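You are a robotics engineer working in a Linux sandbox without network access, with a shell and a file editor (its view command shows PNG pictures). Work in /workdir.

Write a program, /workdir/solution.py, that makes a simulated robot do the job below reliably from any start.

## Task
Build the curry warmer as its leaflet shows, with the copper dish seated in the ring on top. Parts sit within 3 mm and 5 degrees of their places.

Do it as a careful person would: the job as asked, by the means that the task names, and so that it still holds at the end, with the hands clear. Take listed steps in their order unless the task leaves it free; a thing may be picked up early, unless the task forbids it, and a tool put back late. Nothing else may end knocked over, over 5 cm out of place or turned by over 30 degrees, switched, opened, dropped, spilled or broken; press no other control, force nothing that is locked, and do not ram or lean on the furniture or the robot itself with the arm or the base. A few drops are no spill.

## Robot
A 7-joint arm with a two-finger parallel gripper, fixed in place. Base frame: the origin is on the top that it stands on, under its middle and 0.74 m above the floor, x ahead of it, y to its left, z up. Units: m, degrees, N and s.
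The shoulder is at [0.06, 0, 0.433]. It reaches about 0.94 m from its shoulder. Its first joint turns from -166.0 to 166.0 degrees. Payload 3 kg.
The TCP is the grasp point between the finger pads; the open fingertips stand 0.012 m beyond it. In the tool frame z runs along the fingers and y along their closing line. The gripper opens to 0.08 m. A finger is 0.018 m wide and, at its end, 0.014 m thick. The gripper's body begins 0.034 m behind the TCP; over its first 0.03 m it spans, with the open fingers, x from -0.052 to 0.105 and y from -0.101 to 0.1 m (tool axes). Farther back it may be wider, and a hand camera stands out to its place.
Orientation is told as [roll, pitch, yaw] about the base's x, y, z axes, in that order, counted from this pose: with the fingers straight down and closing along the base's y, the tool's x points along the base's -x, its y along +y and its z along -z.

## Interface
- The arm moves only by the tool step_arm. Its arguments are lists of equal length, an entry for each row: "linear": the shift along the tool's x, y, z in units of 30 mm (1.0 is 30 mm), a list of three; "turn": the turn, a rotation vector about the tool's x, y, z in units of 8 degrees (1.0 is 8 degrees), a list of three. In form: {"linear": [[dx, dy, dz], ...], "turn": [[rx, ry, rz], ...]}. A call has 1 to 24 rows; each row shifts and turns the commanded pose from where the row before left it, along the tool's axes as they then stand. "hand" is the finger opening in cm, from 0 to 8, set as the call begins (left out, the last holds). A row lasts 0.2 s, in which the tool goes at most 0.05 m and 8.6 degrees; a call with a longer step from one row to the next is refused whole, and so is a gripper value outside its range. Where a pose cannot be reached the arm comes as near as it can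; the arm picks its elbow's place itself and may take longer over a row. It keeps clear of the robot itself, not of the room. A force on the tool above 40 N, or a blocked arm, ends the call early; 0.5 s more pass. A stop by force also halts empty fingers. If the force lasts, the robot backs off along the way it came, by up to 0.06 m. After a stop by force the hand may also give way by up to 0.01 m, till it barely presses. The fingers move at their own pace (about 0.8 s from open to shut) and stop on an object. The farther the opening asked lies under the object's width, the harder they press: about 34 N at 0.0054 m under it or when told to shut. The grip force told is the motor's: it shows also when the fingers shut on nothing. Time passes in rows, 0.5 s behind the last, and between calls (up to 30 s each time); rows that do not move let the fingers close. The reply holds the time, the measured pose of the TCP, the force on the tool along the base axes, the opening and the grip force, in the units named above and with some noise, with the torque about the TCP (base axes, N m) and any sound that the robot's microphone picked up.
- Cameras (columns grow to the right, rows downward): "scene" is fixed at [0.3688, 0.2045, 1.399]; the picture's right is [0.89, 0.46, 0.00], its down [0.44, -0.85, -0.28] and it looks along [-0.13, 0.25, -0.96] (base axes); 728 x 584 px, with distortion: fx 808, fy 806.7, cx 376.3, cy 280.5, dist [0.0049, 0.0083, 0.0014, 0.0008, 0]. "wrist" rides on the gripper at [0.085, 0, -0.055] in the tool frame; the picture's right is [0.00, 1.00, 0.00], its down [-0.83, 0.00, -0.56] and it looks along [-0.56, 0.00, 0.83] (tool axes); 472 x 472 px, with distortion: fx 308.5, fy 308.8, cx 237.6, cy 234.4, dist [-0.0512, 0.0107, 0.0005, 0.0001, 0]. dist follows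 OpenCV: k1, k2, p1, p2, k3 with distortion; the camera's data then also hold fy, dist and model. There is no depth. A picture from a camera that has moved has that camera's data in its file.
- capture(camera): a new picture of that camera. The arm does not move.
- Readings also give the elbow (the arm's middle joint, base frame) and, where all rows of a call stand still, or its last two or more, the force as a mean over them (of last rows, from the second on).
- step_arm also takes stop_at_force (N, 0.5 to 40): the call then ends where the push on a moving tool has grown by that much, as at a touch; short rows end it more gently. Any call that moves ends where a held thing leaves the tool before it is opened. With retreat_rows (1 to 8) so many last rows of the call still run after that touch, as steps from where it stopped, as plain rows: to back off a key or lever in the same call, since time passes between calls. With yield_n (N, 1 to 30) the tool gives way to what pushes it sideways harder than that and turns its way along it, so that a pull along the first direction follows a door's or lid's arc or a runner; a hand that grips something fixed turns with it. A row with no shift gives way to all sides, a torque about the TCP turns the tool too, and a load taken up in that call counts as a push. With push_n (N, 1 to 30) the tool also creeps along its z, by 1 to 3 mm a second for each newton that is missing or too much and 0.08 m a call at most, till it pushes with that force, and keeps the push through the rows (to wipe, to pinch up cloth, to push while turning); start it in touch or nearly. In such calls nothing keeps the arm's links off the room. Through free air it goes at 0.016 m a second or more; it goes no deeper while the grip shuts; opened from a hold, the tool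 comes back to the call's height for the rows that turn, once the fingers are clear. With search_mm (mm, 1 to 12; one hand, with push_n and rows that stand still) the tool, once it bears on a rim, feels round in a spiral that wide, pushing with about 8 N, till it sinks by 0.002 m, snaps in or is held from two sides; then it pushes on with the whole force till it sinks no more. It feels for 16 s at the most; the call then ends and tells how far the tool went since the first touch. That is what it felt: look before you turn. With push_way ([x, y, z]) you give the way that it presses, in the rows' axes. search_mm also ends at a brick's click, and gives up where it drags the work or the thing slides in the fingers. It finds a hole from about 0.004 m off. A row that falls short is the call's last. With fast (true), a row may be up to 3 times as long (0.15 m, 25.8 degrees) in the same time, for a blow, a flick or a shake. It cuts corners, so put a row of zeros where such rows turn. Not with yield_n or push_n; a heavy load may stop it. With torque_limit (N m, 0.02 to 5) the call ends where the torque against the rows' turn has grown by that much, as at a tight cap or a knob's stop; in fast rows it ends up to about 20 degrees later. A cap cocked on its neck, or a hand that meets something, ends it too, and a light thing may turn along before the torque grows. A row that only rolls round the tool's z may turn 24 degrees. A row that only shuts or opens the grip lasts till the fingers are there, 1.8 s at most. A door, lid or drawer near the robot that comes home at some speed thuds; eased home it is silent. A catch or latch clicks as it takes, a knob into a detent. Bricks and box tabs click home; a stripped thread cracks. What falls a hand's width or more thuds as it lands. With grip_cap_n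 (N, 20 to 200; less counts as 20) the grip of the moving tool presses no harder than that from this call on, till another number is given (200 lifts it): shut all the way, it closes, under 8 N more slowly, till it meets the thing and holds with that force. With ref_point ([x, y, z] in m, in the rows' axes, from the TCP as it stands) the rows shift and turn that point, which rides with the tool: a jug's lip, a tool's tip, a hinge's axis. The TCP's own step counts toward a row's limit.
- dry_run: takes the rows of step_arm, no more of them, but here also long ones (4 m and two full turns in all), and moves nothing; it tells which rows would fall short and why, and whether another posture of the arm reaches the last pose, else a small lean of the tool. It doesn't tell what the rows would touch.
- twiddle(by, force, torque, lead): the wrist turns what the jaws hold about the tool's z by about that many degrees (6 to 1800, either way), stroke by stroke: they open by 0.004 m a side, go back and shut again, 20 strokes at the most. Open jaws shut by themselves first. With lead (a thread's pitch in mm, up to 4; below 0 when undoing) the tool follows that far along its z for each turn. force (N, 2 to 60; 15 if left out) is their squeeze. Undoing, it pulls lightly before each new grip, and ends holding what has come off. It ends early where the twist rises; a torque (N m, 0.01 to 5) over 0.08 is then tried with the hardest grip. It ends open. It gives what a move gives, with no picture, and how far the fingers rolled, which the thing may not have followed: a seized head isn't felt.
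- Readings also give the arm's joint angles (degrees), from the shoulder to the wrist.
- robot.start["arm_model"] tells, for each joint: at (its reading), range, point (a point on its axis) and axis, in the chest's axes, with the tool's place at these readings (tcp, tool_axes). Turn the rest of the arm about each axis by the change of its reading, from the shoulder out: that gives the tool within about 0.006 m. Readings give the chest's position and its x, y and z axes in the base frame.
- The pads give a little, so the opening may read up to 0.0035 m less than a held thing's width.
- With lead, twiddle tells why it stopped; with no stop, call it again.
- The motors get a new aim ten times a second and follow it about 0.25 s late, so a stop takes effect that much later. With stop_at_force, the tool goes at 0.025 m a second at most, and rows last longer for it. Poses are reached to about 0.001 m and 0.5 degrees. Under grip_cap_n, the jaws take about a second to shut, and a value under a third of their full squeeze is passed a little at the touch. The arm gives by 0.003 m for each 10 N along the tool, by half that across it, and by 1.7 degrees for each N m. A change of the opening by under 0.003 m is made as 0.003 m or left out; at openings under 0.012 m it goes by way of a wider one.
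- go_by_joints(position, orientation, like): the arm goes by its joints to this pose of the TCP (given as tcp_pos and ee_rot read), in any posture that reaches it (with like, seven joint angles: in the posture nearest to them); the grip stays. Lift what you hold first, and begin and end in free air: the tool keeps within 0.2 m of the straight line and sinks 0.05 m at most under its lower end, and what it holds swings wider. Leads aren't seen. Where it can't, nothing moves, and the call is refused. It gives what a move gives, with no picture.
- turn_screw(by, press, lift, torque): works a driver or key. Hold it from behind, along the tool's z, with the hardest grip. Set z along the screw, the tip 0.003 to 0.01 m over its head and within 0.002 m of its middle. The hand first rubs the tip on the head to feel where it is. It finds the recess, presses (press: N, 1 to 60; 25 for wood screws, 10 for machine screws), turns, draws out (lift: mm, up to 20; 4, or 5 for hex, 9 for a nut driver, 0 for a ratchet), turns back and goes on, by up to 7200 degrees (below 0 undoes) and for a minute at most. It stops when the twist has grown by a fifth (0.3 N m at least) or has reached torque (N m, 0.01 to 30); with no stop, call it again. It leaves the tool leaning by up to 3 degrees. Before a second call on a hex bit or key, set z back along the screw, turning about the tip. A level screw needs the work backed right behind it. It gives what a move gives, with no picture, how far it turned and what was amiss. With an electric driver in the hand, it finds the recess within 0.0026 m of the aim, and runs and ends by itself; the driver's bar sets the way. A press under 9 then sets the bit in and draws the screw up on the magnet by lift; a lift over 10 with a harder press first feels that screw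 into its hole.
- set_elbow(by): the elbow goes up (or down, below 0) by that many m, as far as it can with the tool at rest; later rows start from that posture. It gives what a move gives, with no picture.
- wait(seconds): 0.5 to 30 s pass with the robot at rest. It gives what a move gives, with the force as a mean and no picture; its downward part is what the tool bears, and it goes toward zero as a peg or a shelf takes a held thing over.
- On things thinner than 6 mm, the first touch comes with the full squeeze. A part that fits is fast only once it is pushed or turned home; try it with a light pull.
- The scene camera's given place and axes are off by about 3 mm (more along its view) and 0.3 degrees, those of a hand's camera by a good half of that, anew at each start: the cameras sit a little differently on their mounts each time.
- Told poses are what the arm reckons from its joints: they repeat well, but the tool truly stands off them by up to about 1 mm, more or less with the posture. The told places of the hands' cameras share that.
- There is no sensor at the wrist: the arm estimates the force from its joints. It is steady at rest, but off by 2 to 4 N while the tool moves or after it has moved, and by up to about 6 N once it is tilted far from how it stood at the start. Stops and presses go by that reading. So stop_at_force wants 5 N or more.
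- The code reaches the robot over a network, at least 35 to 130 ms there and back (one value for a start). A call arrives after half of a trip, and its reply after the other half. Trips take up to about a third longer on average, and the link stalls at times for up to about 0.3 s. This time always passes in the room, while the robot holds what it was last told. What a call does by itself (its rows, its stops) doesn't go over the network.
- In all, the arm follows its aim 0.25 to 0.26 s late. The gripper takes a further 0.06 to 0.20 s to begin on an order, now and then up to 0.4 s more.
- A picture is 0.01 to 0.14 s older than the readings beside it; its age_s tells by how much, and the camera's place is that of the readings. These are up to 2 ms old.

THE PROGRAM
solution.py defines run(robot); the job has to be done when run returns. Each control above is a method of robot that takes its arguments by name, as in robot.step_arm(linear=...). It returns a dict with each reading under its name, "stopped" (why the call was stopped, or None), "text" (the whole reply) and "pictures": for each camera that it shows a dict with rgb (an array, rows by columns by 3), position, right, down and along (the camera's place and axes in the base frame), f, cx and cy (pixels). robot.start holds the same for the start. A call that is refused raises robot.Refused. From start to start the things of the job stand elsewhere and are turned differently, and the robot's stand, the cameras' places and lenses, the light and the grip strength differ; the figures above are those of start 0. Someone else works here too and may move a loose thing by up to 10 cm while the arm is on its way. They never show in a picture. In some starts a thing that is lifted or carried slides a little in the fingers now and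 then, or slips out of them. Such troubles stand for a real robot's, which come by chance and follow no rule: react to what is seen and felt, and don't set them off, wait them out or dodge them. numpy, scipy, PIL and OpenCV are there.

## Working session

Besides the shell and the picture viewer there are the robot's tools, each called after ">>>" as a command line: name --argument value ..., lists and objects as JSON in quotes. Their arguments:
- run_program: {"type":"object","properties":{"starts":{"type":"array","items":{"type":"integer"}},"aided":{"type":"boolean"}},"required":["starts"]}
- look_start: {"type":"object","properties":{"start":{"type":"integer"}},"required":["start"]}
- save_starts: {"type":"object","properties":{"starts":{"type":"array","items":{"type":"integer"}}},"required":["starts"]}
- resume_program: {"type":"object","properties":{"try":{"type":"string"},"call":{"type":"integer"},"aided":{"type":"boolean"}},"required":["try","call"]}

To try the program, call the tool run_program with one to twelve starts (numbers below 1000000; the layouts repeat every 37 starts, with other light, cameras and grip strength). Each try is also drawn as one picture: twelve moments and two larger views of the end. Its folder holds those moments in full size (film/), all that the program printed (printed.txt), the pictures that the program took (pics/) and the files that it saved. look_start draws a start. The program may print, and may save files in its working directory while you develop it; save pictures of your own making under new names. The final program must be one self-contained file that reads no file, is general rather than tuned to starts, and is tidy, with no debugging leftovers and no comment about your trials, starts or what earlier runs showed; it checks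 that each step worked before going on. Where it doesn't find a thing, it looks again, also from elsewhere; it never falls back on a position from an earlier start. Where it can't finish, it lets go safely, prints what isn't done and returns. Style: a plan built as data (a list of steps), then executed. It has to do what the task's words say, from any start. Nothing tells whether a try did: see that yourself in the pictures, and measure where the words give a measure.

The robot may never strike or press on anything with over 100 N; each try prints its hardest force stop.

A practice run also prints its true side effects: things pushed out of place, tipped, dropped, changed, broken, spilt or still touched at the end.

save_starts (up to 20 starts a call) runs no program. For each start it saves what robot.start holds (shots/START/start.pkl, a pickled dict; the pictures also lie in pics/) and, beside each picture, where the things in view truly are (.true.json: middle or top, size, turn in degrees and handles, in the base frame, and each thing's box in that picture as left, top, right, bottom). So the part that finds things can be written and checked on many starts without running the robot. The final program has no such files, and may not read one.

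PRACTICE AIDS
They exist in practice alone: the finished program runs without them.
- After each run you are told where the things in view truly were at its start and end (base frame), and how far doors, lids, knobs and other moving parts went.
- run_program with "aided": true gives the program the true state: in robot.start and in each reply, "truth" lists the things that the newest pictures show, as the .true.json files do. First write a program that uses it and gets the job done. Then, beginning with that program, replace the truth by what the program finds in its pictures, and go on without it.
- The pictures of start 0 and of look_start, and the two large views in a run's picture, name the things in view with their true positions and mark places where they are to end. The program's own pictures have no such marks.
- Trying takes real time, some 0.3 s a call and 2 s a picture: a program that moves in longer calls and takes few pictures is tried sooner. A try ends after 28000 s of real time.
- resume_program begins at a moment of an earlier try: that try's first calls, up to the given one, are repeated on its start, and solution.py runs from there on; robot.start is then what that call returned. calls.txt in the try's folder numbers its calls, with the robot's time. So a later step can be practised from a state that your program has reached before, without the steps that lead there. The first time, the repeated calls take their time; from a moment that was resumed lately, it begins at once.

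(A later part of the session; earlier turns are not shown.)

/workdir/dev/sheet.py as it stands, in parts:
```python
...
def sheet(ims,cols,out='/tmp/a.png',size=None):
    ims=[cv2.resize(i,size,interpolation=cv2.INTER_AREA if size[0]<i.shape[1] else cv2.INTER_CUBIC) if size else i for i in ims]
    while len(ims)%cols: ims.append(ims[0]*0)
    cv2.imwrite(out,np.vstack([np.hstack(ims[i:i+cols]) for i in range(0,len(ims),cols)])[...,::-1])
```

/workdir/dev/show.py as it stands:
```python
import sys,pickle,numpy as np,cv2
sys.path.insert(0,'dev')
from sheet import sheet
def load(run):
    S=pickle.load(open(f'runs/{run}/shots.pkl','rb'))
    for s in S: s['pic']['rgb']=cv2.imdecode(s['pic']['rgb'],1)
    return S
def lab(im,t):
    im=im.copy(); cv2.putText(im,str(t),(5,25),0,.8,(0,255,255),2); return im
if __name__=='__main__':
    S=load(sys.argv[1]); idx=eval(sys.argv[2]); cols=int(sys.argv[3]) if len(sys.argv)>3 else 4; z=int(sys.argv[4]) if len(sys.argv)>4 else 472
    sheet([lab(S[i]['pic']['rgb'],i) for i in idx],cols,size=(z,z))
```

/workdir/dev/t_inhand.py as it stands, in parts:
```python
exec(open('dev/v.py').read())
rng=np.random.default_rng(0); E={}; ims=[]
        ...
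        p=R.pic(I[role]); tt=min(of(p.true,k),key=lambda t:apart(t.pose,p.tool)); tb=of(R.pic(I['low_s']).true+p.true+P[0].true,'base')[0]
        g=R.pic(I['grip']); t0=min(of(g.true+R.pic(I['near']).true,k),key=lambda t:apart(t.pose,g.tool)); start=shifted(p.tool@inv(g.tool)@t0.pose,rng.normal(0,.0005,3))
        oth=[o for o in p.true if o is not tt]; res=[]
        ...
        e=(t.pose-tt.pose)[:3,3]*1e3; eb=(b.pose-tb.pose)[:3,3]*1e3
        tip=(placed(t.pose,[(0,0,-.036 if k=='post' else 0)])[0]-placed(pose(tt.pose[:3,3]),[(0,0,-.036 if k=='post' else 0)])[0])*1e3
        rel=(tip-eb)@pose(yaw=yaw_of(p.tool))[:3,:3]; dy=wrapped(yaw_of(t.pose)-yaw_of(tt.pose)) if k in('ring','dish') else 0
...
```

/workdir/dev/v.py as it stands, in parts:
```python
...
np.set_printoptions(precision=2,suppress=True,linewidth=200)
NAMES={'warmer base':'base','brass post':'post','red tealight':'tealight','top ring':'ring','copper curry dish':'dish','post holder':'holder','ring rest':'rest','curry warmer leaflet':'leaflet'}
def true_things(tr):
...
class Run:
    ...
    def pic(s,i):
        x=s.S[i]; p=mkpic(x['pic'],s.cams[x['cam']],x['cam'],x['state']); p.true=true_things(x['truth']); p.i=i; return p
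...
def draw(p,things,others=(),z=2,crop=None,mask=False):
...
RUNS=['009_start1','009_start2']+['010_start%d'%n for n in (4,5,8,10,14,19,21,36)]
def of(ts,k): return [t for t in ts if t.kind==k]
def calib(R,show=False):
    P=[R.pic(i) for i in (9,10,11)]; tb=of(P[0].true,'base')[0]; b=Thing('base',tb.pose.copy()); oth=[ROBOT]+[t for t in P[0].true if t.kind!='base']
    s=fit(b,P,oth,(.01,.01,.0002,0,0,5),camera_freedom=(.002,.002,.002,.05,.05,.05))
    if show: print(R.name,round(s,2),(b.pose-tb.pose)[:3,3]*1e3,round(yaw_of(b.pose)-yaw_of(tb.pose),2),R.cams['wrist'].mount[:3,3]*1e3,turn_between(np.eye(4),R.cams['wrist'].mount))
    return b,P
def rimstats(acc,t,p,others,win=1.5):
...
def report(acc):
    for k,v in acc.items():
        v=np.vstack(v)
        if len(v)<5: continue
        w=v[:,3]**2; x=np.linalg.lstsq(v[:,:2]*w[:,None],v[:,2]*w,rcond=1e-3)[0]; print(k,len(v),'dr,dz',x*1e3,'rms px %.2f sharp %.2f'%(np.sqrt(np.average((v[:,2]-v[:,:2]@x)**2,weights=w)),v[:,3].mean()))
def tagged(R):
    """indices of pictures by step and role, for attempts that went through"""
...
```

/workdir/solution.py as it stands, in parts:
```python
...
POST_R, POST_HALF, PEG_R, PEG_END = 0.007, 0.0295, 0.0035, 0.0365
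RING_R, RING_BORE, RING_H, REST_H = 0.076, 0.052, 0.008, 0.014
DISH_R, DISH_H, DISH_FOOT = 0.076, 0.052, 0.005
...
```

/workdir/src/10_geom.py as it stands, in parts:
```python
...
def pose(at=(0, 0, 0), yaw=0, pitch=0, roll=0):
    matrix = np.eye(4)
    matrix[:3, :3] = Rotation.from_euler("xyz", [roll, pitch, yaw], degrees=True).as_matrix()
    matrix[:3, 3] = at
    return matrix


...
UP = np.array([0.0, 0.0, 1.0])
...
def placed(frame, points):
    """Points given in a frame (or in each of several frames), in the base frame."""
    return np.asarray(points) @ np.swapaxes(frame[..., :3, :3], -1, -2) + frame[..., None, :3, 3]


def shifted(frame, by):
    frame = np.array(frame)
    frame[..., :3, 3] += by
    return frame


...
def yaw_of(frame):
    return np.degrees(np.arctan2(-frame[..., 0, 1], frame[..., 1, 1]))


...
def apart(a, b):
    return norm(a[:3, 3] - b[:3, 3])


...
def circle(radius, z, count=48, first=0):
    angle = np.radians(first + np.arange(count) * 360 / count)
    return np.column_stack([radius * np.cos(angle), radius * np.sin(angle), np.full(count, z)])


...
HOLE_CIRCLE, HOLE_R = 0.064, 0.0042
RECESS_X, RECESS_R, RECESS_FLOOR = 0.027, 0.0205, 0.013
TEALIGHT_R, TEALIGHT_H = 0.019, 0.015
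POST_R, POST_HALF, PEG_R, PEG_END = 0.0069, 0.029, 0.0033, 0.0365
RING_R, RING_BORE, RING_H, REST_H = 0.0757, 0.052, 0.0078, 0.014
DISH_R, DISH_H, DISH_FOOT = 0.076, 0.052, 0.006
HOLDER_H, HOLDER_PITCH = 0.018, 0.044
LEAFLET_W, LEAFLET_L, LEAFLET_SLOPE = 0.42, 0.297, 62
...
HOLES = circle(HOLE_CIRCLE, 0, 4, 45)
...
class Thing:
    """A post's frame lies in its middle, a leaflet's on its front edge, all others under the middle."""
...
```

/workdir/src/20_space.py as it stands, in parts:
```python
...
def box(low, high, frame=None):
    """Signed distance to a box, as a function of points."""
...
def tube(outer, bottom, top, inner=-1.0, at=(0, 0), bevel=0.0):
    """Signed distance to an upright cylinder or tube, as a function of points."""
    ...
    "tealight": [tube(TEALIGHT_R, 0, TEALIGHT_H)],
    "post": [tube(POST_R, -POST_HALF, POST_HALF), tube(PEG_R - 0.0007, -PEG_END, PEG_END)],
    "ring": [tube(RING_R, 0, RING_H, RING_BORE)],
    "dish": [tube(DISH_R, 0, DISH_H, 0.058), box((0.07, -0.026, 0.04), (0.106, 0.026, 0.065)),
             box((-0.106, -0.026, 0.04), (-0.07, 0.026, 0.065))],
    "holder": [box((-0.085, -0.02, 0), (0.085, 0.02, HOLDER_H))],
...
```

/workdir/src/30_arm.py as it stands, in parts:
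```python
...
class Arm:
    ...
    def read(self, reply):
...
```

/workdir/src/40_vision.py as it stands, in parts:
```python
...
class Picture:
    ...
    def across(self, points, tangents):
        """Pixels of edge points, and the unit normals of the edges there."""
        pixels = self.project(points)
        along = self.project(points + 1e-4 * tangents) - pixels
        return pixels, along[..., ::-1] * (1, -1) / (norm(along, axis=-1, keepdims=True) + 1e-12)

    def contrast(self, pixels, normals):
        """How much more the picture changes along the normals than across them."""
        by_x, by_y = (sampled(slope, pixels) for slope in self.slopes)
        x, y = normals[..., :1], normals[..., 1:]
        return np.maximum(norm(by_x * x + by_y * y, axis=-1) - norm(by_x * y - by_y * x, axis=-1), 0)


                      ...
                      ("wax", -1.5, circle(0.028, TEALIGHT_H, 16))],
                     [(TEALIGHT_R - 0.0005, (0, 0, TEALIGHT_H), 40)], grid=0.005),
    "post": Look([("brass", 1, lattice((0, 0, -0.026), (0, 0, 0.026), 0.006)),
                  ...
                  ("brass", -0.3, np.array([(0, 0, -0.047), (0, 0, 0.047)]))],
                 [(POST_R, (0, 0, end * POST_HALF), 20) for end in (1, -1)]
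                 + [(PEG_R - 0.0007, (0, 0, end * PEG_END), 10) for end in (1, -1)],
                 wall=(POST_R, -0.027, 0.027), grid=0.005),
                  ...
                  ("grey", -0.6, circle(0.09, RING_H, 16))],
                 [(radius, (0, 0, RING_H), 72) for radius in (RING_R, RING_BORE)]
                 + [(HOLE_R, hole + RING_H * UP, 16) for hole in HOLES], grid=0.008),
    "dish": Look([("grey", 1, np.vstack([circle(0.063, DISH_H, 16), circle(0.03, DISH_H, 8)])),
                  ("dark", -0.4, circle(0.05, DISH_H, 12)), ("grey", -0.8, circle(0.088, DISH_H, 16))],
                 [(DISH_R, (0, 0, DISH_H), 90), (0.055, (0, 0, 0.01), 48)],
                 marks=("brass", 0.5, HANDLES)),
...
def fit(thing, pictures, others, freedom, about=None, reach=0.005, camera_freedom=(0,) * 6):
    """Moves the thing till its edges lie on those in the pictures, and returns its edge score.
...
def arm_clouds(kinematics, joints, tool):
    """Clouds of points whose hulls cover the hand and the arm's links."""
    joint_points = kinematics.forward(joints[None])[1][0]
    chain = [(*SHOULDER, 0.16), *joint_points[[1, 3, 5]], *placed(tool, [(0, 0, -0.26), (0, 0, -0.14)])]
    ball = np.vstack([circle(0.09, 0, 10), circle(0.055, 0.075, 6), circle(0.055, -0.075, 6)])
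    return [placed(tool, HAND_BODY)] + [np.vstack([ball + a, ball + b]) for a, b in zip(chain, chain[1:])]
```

View /tmp/a.png

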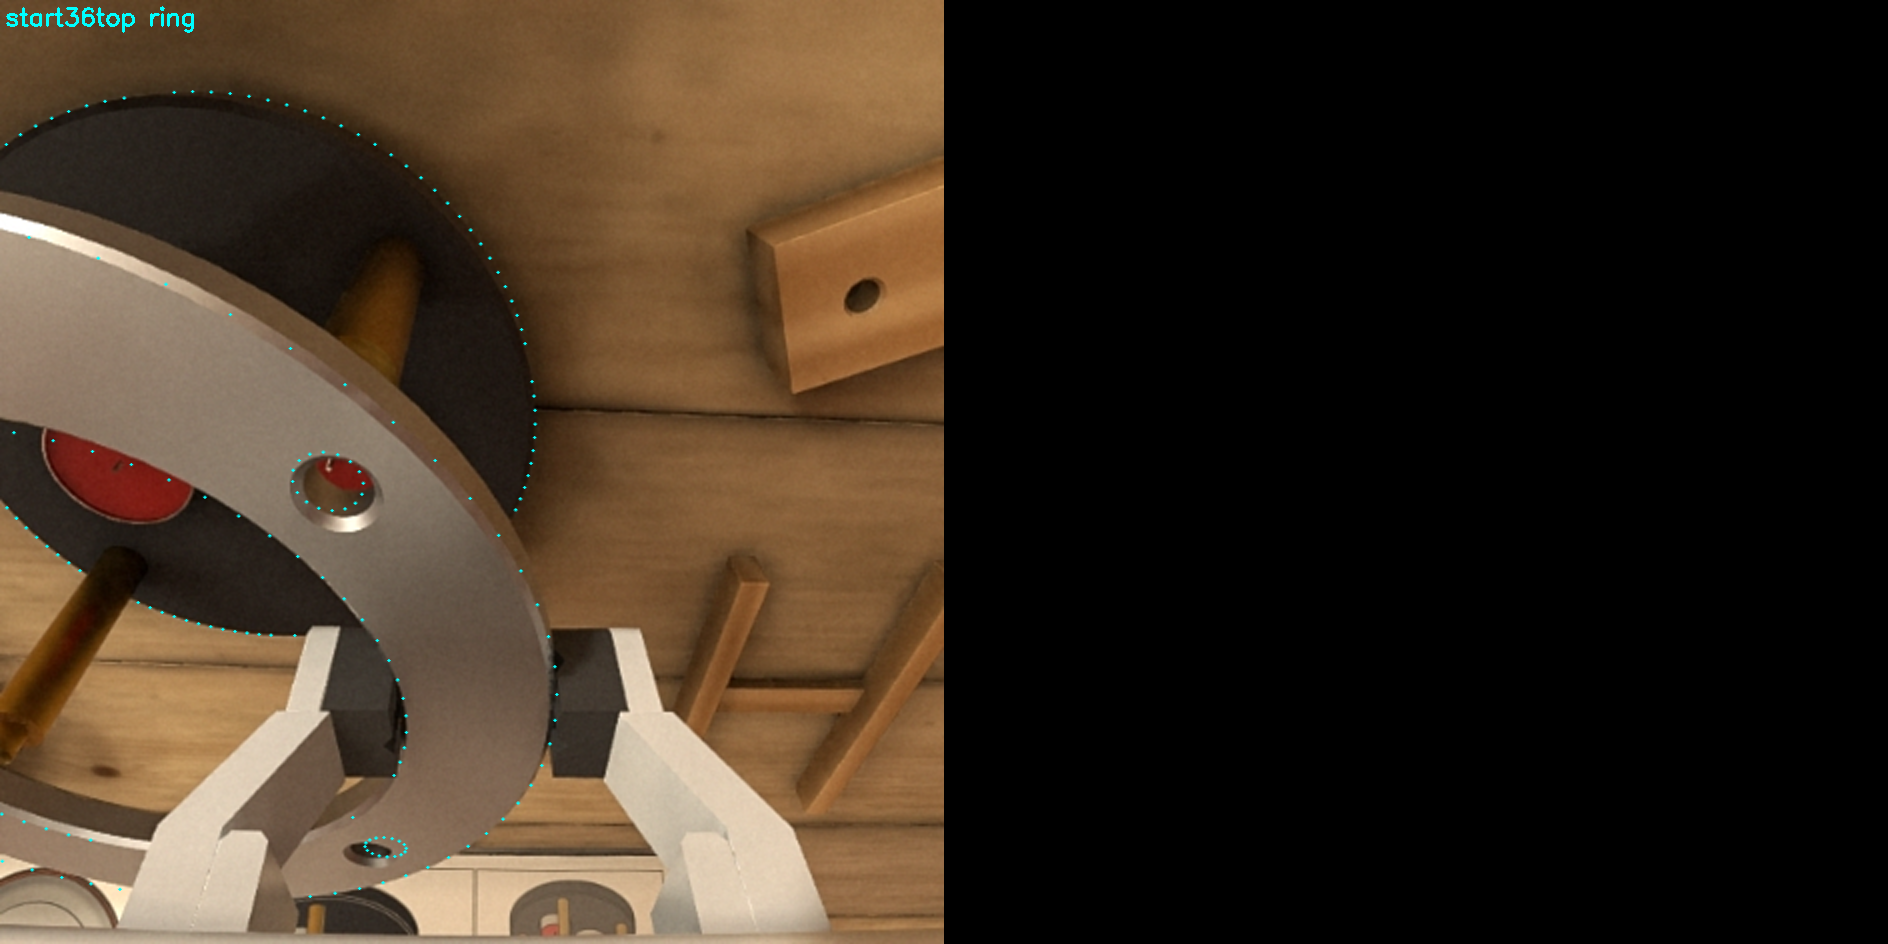

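```bash
cd /workdir && cat > /tmp/q.py <<'E'
exec(open('dev/v.py').read())
import dataclasses
LOOKS['ring']=dataclasses.replace(LOOKS['ring'],rims=[(r,(0,0,z),72) for r,z in((.075,.008),(.076,.007),(.053,.008),(.052,.007))]+[(r,h+z*UP,16) for h in HOLES for r,z in((.0052,.008),(.004,.0068))])
G={'ro':('ring',[(0,0,0)],.075,.005),'rb':('ring',[(0,0,0)],.053,.005),'rh':('ring',HOLES,.006,.005),'t':('tealight',[(0,0,0)],.018,.013),'pt':('post',[(0,0,0)],.006,.033),'pb':('post',[(0,0,0)],.006,-.033),'d':('dish',[(0,0,0)],.075,.051),'df':('dish',[(0,0,0)],.055,.009)}
A={k:0 for k in G}; d=np.arange(-30,31)*.0002
for r in RUNS:
    R=Run(r); b0,P=calib(R)
    for n,k,I in tagged(R):
        P=[R.pic(I[x]) for x in ('over','near','grip')]; t=min(of(P[1].true,k),key=lambda t:apart(t.pose,P[2].tool)); oth=[o for o in P[1].true if o is not t]
        fit(t,P[:2],oth,(.003,.003,.001,0,0,2),reach=.002)
        for p in P[1:]:
            fit(t,[p],oth,(.001,.001,.001,.3,.3,1),reach=.002)
            for g,(kk,cs,r0,z0) in G.items():
                if kk!=k: continue
                for c in cs:
                    u=circle(1,0,60); pts=np.array(c)+(r0+d)[None,:,None,None]*u+(z0+d)[:,None,None,None]*UP
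                    px,nn=p.across(placed(t.pose,pts.reshape(-1,3)),np.tile(circle(1,0,60,90),(61*61,1))@t.pose[:3,:3].T)
                    A[g]=A[g]+np.minimum(p.contrast(px,nn),.15).reshape(61,61,60).mean(-1)
ims=[]
for g,a in A.items():
    a=(a-a.min())/np.ptp(a); pk=np.argwhere((a==ndimage.maximum_filter(a,5))&(a>.45))
    print(g,[(round((G[g][2]+d[j])*1e3,1).item(),round((G[g][3]+d[i])*1e3,1).item(),round(a[i,j],2).item()) for i,j in pk])
    ims.append(lab(cv2.resize(cv2.applyColorMap((a[::-1]*255).astype('u1'),cv2.COLORMAP_INFERNO)[...,::-1],(305,305)),g))
sheet(ims,4)
E
python /tmp/q.py
```

```text
ro [(76.0, 1.0, 0.62), (76.0, 7.2, 0.92), (75.0, 8.0, 1.0)]
rb [(51.8, 0.8, 0.52), (51.2, 1.8, 0.51), (50.2, 2.4, 0.56), (52.0, 6.8, 1.0), (53.0, 8.2, 0.94), (51.2, 9.0, 0.48)]
rh [(4.2, 6.8, 1.0), (5.4, 8.2, 0.79)]
t [(18.6, 15.0, 1.0)]
pt [(7.0, 29.0, 1.0), (3.6, 35.6, 0.84), (2.4, 36.6, 1.0)]
pb [(6.8, -29.2, 1.0)]
d [(78.0, 51.2, 0.71), (76.0, 52.0, 1.0)]
df [(59.4, 7.2, 0.75), (55.8, 10.0, 1.0)]
```

View /tmp/a.png

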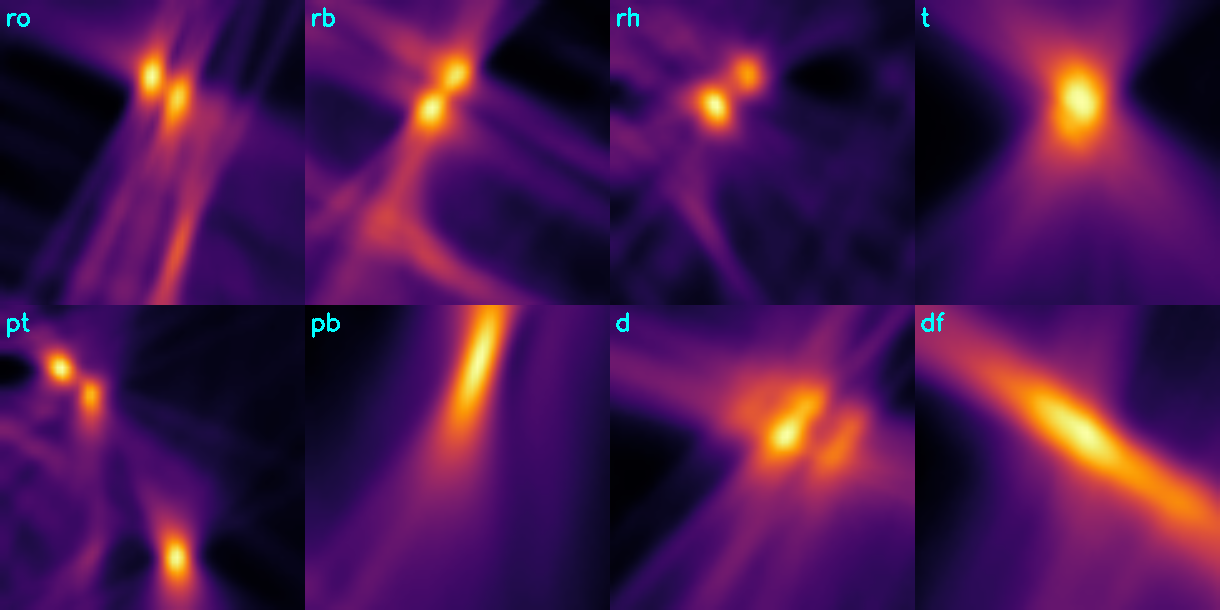

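```bash
cd /workdir && python - <<'E'
s=open('src/10_geom.py').read()
s=s.replace("0.0069, 0.029, 0.0033, 0.0365","0.007, 0.029, 0.0035, 0.0365").replace("0.0757, 0.052, 0.0078, 0.014","0.076, 0.052, 0.008, 0.014").replace("HOLDER_H, HOLDER_PITCH","CHAMFER = 0.0011\nHOLDER_H, HOLDER_PITCH")
open('src/10_geom.py','w').write(s)
s=open('src/20_space.py').read()
s=s.replace('tube(PEG_R - 0.0007, -PEG_END, PEG_END)','tube(PEG_R - CHAMFER, -PEG_END, PEG_END)').replace('[tube(RING_R, 0, RING_H, RING_BORE)]','[tube(RING_R, 0, RING_H - CHAMFER, RING_BORE)]')
s=s.replace('"dish": [tube(DISH_R, 0, DISH_H, 0.058), box','"dish": [tube(DISH_R, 0, DISH_H, 0.072), tube(DISH_R, 0, 0.009),\n             box').replace("0.065)),\n             box((-0.106","0.065)), box((-0.106")
open('src/20_space.py','w').write(s)
s=open('src/40_vision.py').read()
s=s.replace("""[(radius, (0, 0, RING_H), 72) for radius in (RING_R, RING_BORE)]
                 + [(HOLE_R, hole + RING_H * UP, 16) for hole in HOLES], grid=0.008),""","""[rim for cut in (0, CHAMFER) for up in [(RING_H - CHAMFER + cut) * UP] for rim in
                  [(RING_R - cut, up, 72), (RING_BORE + cut, up, 60), *[(HOLE_R + cut, hole + up, 12) for hole in HOLES]]],
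                 grid=0.008),""")
s=s.replace("""[(POST_R, (0, 0, end * POST_HALF), 20) for end in (1, -1)]
                 + [(PEG_R - 0.0007, (0, 0, end * PEG_END), 10) for end in (1, -1)],""","""[(radius, (0, 0, end * z), count) for end in (1, -1) for radius, z, count in
                  [(POST_R, POST_HALF, 24), (PEG_R, PEG_END - CHAMFER, 10), (PEG_R - CHAMFER, PEG_END, 10)]],""")
s=s.replace("TEALIGHT_R - 0.0005","TEALIGHT_R - 0.0004").replace("(0.055, (0, 0, 0.01), 48)","(DISH_R - 0.002, (0, 0, DISH_H + 0.0005), 90), (0.055, (0, 0, 0.01), 48)")
s=s.replace("circle(0.09, 0, 10), circle(0.055, 0.075, 6), circle(0.055, -0.075, 6)","circle(0.105, 0, 10), circle(0.06, 0.085, 6), circle(0.06, -0.085, 6)")
open('src/40_vision.py','w').write(s)
s=open('dev/t_inhand.py').read()
s=s.replace("start=shifted(p.tool@inv(g.tool)@t0.pose,rng.normal(0,.0005,3))","fit(t0,[R.pic(I['over']),R.pic(I['near'])],[o for o in g.true if apart(o.pose,t0.pose)>.001],(.005,.005,.0005,0,0,3)); start=p.tool@inv(g.tool)@t0.pose")
import re
s=re.sub(r"FREE=.*","FREE={'tealight':(.001,.002,.003,1,2,0),'post':(.002,.002,.004,1,.7,0),'ring':(.003,.003,.004,4,3,3),'dish':(.002,.003,.004,4,3,0)}",s,1)
open('dev/t_inhand.py','w').write(s)
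E
sed -i "/^LOOKS\['ring'\]/d" /tmp/q.py; python /tmp/q.py | tail -2; python dev/t_inhand.py
```

```text
d [(77.4, 51.0, 0.67), (76.0, 52.0, 1.0), (74.0, 52.4, 0.9), (74.8, 53.4, 0.82)]
df [(60.6, 6.6, 0.63), (57.8, 8.4, 0.76), (54.6, 10.6, 1.0)]
009_start1 tealight 1 25 [ 1.21  1.17  0.15  0.45  0.    0.9   0.99  0.81 92.    0.48] [-0.18  0.54  0.13]
009_start1 post 3 65 [  0.46   0.93  -2.73   0.21   0.     0.81   0.55   0.83 134.     0.22] [-0.13 -0.09  0.12]
009_start2 post 2 45 [ 1.55 -0.61 -0.88  0.1   0.    0.76  0.78  0.83 99.    0.15] [ 0.21 -0.19  0.12]
010_start4 tealight 2 27 [ 2.01 -0.12 -0.03  1.1   0.    0.9   0.84  0.79 95.    0.72] [-1.35  0.57  0.11]
010_start4 copper dish 94 [-1.69  1.03  1.4  -0.79  0.17  0.8   0.37  0.84 46.    0.41] [-1.24  0.27  0.06]
010_start5 tealight 2 38 [ 1.75  0.84 -0.09  0.63  0.    0.9   0.72  0.83 97.    0.71] [0.35 1.27 0.17]
010_start5 copper dish 106 [-1.34  2.81  1.94  0.17  0.11  0.78  0.47  0.76 46.    0.76] [0.89 1.73 0.1 ]
010_start10 tealight 1 28 [  1.95  -0.55  -0.54   0.12   0.     0.89   0.95   0.8  107.     0.39] [-0.02  0.47 -0.24]
010_start10 post 3 68 [ 1.38 -1.2  -0.73  0.25  0.    0.78  0.54  0.85 83.    0.63] [0.31 1.07 0.07]
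010_start10 copper dish 98 [-1.88  1.83  1.34 -0.29 -0.82  0.81  0.54  0.86 46.    0.56] [0.3  0.98 0.04]
010_start14 tealight 1 17 [ 2.27  0.45  0.38  0.27  0.    0.87  0.98  0.85 62.    0.18] [-2.26  0.49  0.02]
010_start14 copper dish 87 [-0.92  2.38  2.17 -0.71  1.07  0.8   0.39  0.82 34.    0.41] [-1.81  0.88  0.04]
010_start21 tealight 1 17 [ 3.   -0.26  0.53  0.87  0.    0.9   0.35  0.78 69.    0.8 ] [1.02 0.5  0.53]
010_start21 copper dish 87 [-1.9  -2.42  2.55 -0.46 -0.2   0.78  0.33  0.79 45.    0.85] [1.13 1.76 0.1 ]
010_start36 top ring 77 [-0.45  0.61  3.28  0.06  0.33  0.77  0.28  0.8  67.    0.81] [-0.42 -0.52 -0.17]
010_start36 copper dish 87 [ 1.25 -1.13  0.62 -0.57 -0.99  0.78  0.48  0.82 32.    0.87] [-1.3  -0.09  0.1 ]
tealight mean [ 1.02  0.02  0.58  0.52  0.    0.9   0.86  0.83 87.05  0.5 ] 
  std [ 0.9   0.57  0.71  0.27  0.    0.02  0.25  0.03 19.57  0.2 ] 
  min [ 0.87  0.03  0.75 62.    0.14]
post mean [ 0.14  0.03 -0.8   0.23  0.    0.76  0.69  0.8  92.05  0.54] 
  std [ 0.67  0.51  0.54  0.24  0.    0.03  0.24  0.05 21.76  0.27] 
  min [ 0.68  0.01  0.64 63.    0.13]
ring mean [-0.08 -0.03  0.25  0.33 -0.21  0.76  0.34  0.79 71.    0.45] 
  std [0.6  0.48 1.13 0.2  0.32 0.03 0.05 0.05 5.94 0.23] 
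  min [ 0.72  0.26  0.69 56.    0.08]
dish mean [-0.55  0.68  1.18 -0.08 -0.02  0.79  0.4   0.81 41.78  0.6 ] 
  std [1.17 1.64 0.89 0.58 0.62 0.02 0.08 0.06 6.27 0.17] 
  min [ 0.76  0.29  0.65 32.    0.41]<stdin>:22: DeprecationWarning: 'count' is passed as positional argument
```

```bash
cd /workdir && cat > /tmp/q2.py <<'E'
exec(open('dev/v.py').read())
ims=[]
for r in (RUNS[3],RUNS[8]):
    R=Run(r); b0,P=calib(R); n,k,I=tagged(R)[-1]
    P=[R.pic(I[x]) for x in ('over','near','grip')]; t=of(P[0].true,k)[0]; z=t.pose.copy()
    fit(t,P,[],(.003,.003,.0,0,0,2),reach=.002); print((t.pose-z)[:3,3]*1e3,[x for x in R.S[I['over']]['truth'] if 'dish' in x['name']])
    ims+=[draw(P[0],[t],z=2),draw(P[2],[t],z=2)]
sheet(ims[:2],2)
E
python /tmp/q2.py
```

```text
[ 0.45 -0.88  0.  ] [{'name': 'copper curry dish', 'centre': [0.305, 0.741, 0.032], 'size': [0.211, 0.152, 0.065], 'yaw': -46.0, 'tilt': 0, 'foot_top_z': [0.0, 0.065]}]
[1.03 0.11 0.  ] [{'name': 'copper curry dish', 'centre': [0.226, -0.248, 0.032], 'size': [0.211, 0.152, 0.065], 'yaw': 43.0, 'tilt': 0, 'foot_top_z': [0.0, 0.065]}]
```

View /tmp/a.png

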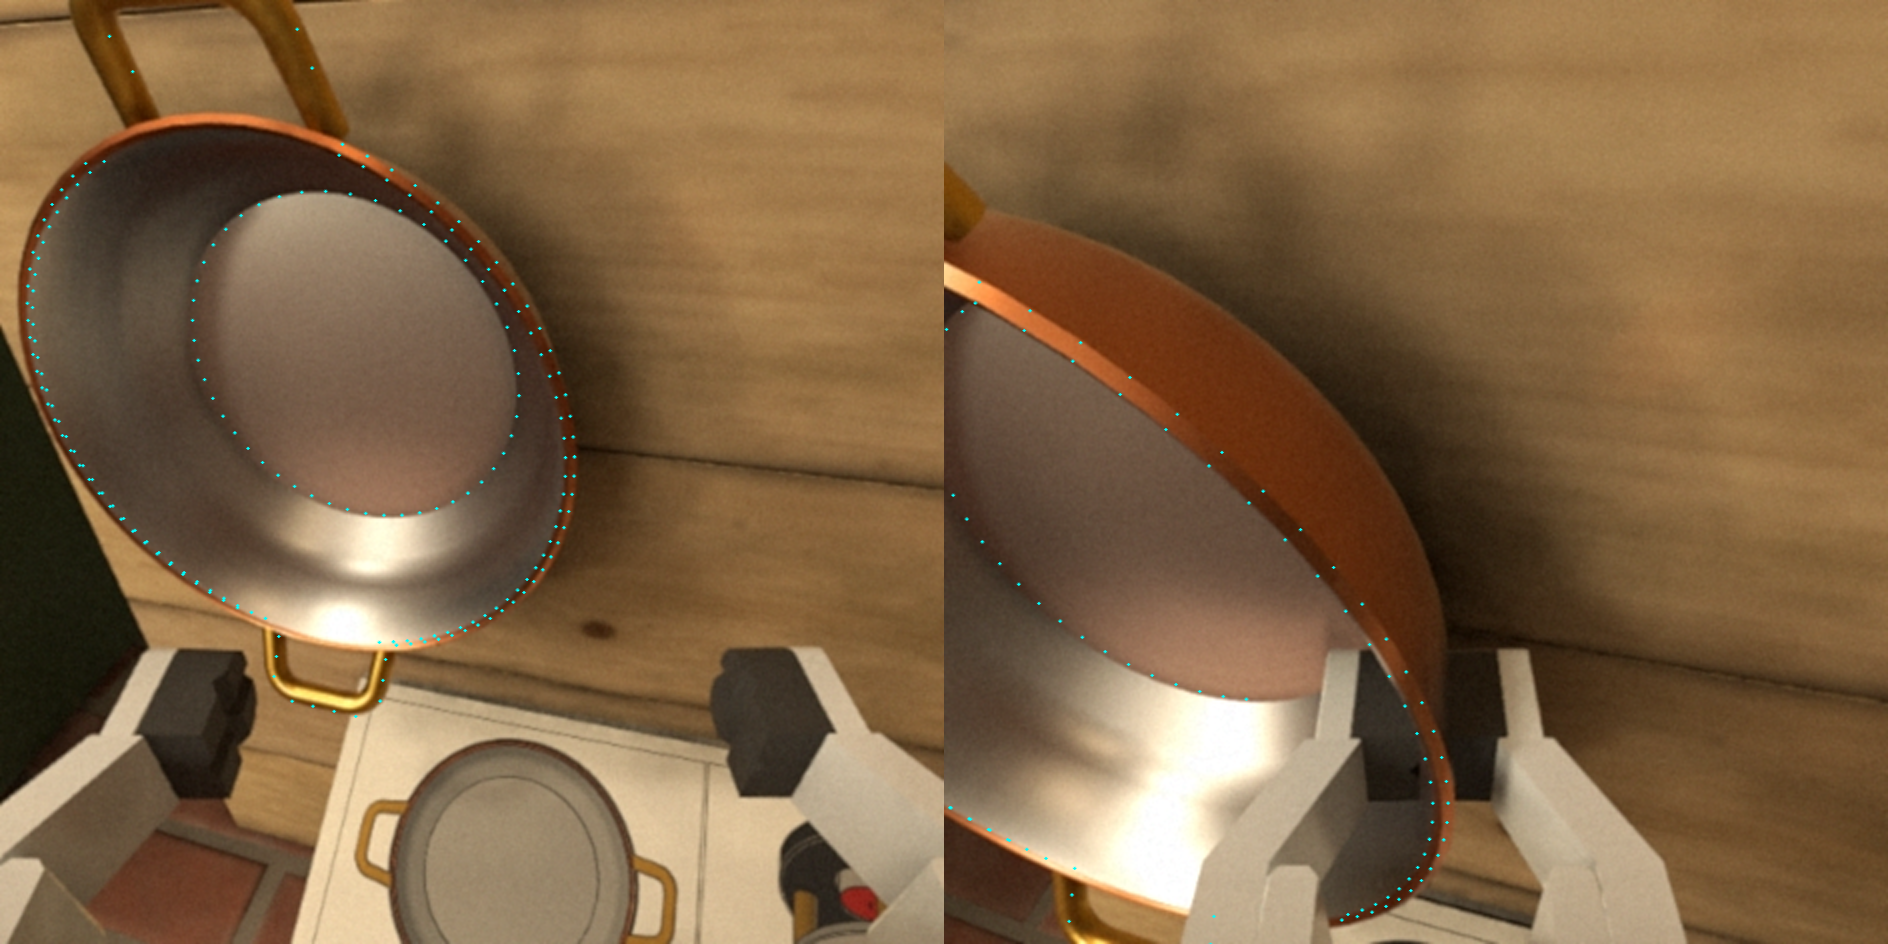

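```bash
cd /workdir && cat > /tmp/q2.py <<'E'
exec(open('dev/v.py').read())
import dataclasses
D=[]
for r in RUNS:
    R=Run(r); b0,P=calib(R); n,k,I=tagged(R)[-1]
    P=[R.pic(I[x]) for x in ('over','near')]; D.append((P,of(P[0].true,k)[0].pose))
for z in (.052,.053,.054,.055,.056):
    LOOKS['dish']=dataclasses.replace(LOOKS['dish'],rims=[(.076,(0,0,z),90),(.0735,(0,0,z),90),(.055,(0,0,.0105),48)]); S=[]; acc={}
    for P,q in D:
        t=Thing('dish',q.copy()); S.append(fit(t,P,[],(.003,.003,.0003,0,0,0),reach=.003))
        for p in P: rimstats(acc,t,p,[],2)
    print(z,np.mean(S)); report(acc)
E
python /tmp/q2.py
```

```text
0.052 0.7421196055932106
('dish', 76.0, 52.0) 1082 dr,dz [0.   0.07] rms px 1.14 sharp 0.84
('dish', 73.5, 52.0) 1129 dr,dz [0.59 0.7 ] rms px 1.61 sharp 0.71
('dish', 55.0, 10.5) 835 dr,dz [0.21 0.07] rms px 1.38 sharp 0.71
0.053 0.7589174939224594
('dish', 76.0, 53.0) 1077 dr,dz [-0.05  0.09] rms px 1.27 sharp 0.85
('dish', 73.5, 53.0) 1127 dr,dz [0.52 0.06] rms px 1.56 sharp 0.73
('dish', 55.0, 10.5) 837 dr,dz [0.13 0.25] rms px 1.10 sharp 0.71
0.054 0.7657768414564288
('dish', 76.0, 54.0) 1074 dr,dz [-0.06  0.03] rms px 1.22 sharp 0.84
('dish', 73.5, 54.0) 1127 dr,dz [ 0.45 -0.28] rms px 1.54 sharp 0.74
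('dish', 55.0, 10.5) 837 dr,dz [0.06 0.57] rms px 0.87 sharp 0.71
0.055 0.7596445436709861
('dish', 76.0, 55.0) 1071 dr,dz [-0.18 -0.49] rms px 1.27 sharp 0.84
('dish', 73.5, 55.0) 1130 dr,dz [ 0.36 -0.36] rms px 1.59 sharp 0.74
('dish', 55.0, 10.5) 838 dr,dz [0.01 0.92] rms px 0.93 sharp 0.71
0.056 0.7284021598542795
('dish', 76.0, 56.0) 1066 dr,dz [-0.24 -1.05] rms px 1.46 sharp 0.81
('dish', 73.5, 56.0) 1123 dr,dz [ 0.25 -0.49] rms px 1.73 sharp 0.72
('dish', 55.0, 10.5) 839 dr,dz [0.06 0.84] rms px 0.74 sharp 0.71
```

```bash
cd /workdir && sed -i 's/DISH_R, DISH_H, DISH_FOOT = 0.076, 0.052, 0.006/DISH_R, DISH_H, DISH_FOOT = 0.076, 0.054, 0.006/' src/10_geom.py && sed -i 's/(DISH_R - 0.002, (0, 0, DISH_H + 0.0005), 90), (0.055, (0, 0, 0.01), 48)/(DISH_R - 0.002, (0, 0, DISH_H), 90), (0.055, (0, 0, 0.0115), 48)/; s/TEALIGHT_R - 0.0004/TEALIGHT_R - 0.0003/' src/40_vision.py && python /tmp/q.py | tail -2; python dev/t_inhand.py | grep -A2 -E "^(dish|tealight) mean"
```

```text
d [(77.2, 52.4, 0.82), (75.0, 52.6, 0.99), (76.0, 54.0, 1.0), (74.6, 54.6, 0.7)]
df [(54.8, 11.6, 1.0)]
tealight mean [ 1.07  0.03  0.52  0.49  0.    0.9   0.86  0.83 87.11  0.5 ] 
  std [ 0.86  0.56  0.69  0.23  0.    0.02  0.25  0.03 19.51  0.2 ] 
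  min [ 0.87  0.03  0.75 62.    0.14]
--
dish mean [-0.8   0.6  -0.22 -0.1  -0.02  0.8   0.4   0.81 41.67  0.6 ] 
  std [0.95 1.6  0.64 0.65 0.59 0.01 0.08 0.06 6.41 0.17] 
  min [ 0.77  0.29  0.65 32.    0.41]
```

```bash
cd /workdir && cat > /tmp/q2.py <<'E'
exec(open('dev/v.py').read())
import dataclasses
O=[]
for r in RUNS:
    R=Run(r); b0,P=calib(R)
    for n,k,I in tagged(R):
        if k!='tealight': continue
        P=[R.pic(I[x]) for x in ('over','near','grip')]; q=min(of(P[1].true,k),key=lambda t:apart(t.pose,P[2].tool)).pose; o=[]
        for p in P:
            t=Thing(k,q.copy()); fit(t,[p],[],(.005,.005,0,0,0,0),reach=.003); o+=list(((t.pose-q)[:3,3]*1e3@pose(yaw=yaw_of(p.tool))[:3,:3])[:2])
        O.append(o)
print(np.mean(O,0),np.std(O,0))
E
python /tmp/q2.py; sed -i "s/-.036 if k=='post' else 0/{'post':-.036,'dish':.0325}.get(k,0)/g" dev/t_inhand.py;  python dev/t_inhand.py | grep -A2 -E "^(dish) mean"
```

```text
[0.68 0.45 1.25 0.38 2.09 0.25] [0.87 0.84 0.93 0.86 1.04 0.85]
dish mean [-0.84  0.61 -0.23 -0.1  -0.02  0.8   0.4   0.81 41.67  0.6 ] 
  std [0.99 1.72 0.64 0.65 0.59 0.01 0.08 0.06 6.41 0.17] 
  min [ 0.77  0.29  0.65 32.    0.41]
```

```bash
cd /workdir && sed -i 's/TEALIGHT_R, TEALIGHT_H = 0.019, 0.015/TEALIGHT_R, TEALIGHT_H = 0.019, 0.016/' src/10_geom.py; cat > /tmp/q2.py <<'E'
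exec(open('dev/v.py').read())
import dataclasses
D=[]
for r in RUNS:
    if '19' in r: continue
    R=Run(r); b0,P=calib(R); n,k,I=tagged(R)[-1]; off=(b0.pose-of(P[0].true,'base')[0].pose)[:3,3]
    D.append([(p,shifted(of(p.true,k)[0].pose,off)) for p in [R.pic(I[x]) for x in ('hover','low','down')]])
for rims in ([(.076,.054),(.074,.054),(.055,.0115)],[(.076,.054),(.0735,.054),(.055,.0115)],[(.076,.054),(.073,.054),(.055,.0115)],[(.076,.054),(.074,.054)],[(.076,.055),(.0735,.055),(.0545,.012)],[(.0755,.054),(.0735,.054),(.0545,.012)]):
    LOOKS['dish']=dataclasses.replace(LOOKS['dish'],rims=[(a,(0,0,z),90) for a,z in rims]); O=[]
    for d in D:
      o=[]
      for p,q in d:
        t=Thing('dish',pose(q[:3,3],yaw_of(q))); s=fit(t,[p],[],(.003,.003,.004,3,3,0),p.tool,reach=.002)
        e=(t.pose-q)[:3,3]*1e3@pose(yaw=yaw_of(p.tool))[:3,:3]; side=np.sign(((q-p.tool)[:3,3]@pose(yaw=yaw_of(p.tool))[:3,:3])[1]); ax=t.pose[:3,2]@pose(yaw=yaw_of(p.tool))[:3,:3]*57
        o+=[e[0],e[1]*side,e[2],ax[0],ax[1]*side,s]
      O.append(o)
    print(rims,'\n',np.mean(O,0)[6:],'\n',np.std(O,0)[6:])
E
python /tmp/q2.py
```

```text
[(0.076, 0.054), (0.074, 0.054), (0.055, 0.0115)] 
 [-0.32 -0.96  0.12  0.16  0.21  0.73 -0.5  -0.78 -0.07  0.16  0.05  0.72] 
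 [0.52 0.38 0.46 0.19 0.2  0.03 0.68 0.53 0.35 0.26 0.25 0.03]
[(0.076, 0.054), (0.0735, 0.054), (0.055, 0.0115)] 
 [-0.36 -1.1   0.18  0.19  0.19  0.72 -0.53 -0.9  -0.02  0.19  0.04  0.71] 
 [0.62 0.32 0.49 0.25 0.22 0.04 0.78 0.49 0.34 0.26 0.25 0.02]
[(0.076, 0.054), (0.073, 0.054), (0.055, 0.0115)] 
 [-0.43 -1.24  0.25  0.19  0.21  0.71 -0.63 -0.99  0.05  0.21  0.07  0.69] 
 [0.7  0.31 0.47 0.29 0.24 0.05 0.71 0.47 0.29 0.29 0.23 0.02]
[(0.076, 0.054), (0.074, 0.054)] 
 [-0.16 -1.16 -0.22  0.15  0.42  0.7  -0.19 -1.05 -0.57  0.02  0.38  0.7 ] 
 [0.46 0.49 0.43 0.29 0.47 0.04 0.38 0.55 0.54 0.28 0.32 0.04]
[(0.076, 0.055), (0.0735, 0.055), (0.0545, 0.012)] 
 [ 0.14 -0.68 -0.6   0.02 -0.04  0.7  -0.25 -0.5  -0.74 -0.05 -0.15  0.7 ] 
 [0.71 0.34 0.48 0.27 0.26 0.02 0.54 0.55 0.4  0.26 0.16 0.02]
[(0.0755, 0.054), (0.0735, 0.054), (0.0545, 0.012)] 
 [-0.62 -1.21  0.08  0.11  0.27  0.72 -0.97 -1.14 -0.02  0.11  0.17  0.71] 
 [0.74 0.52 0.57 0.28 0.17 0.02 0.6  0.34 0.33 0.17 0.21 0.03]
```

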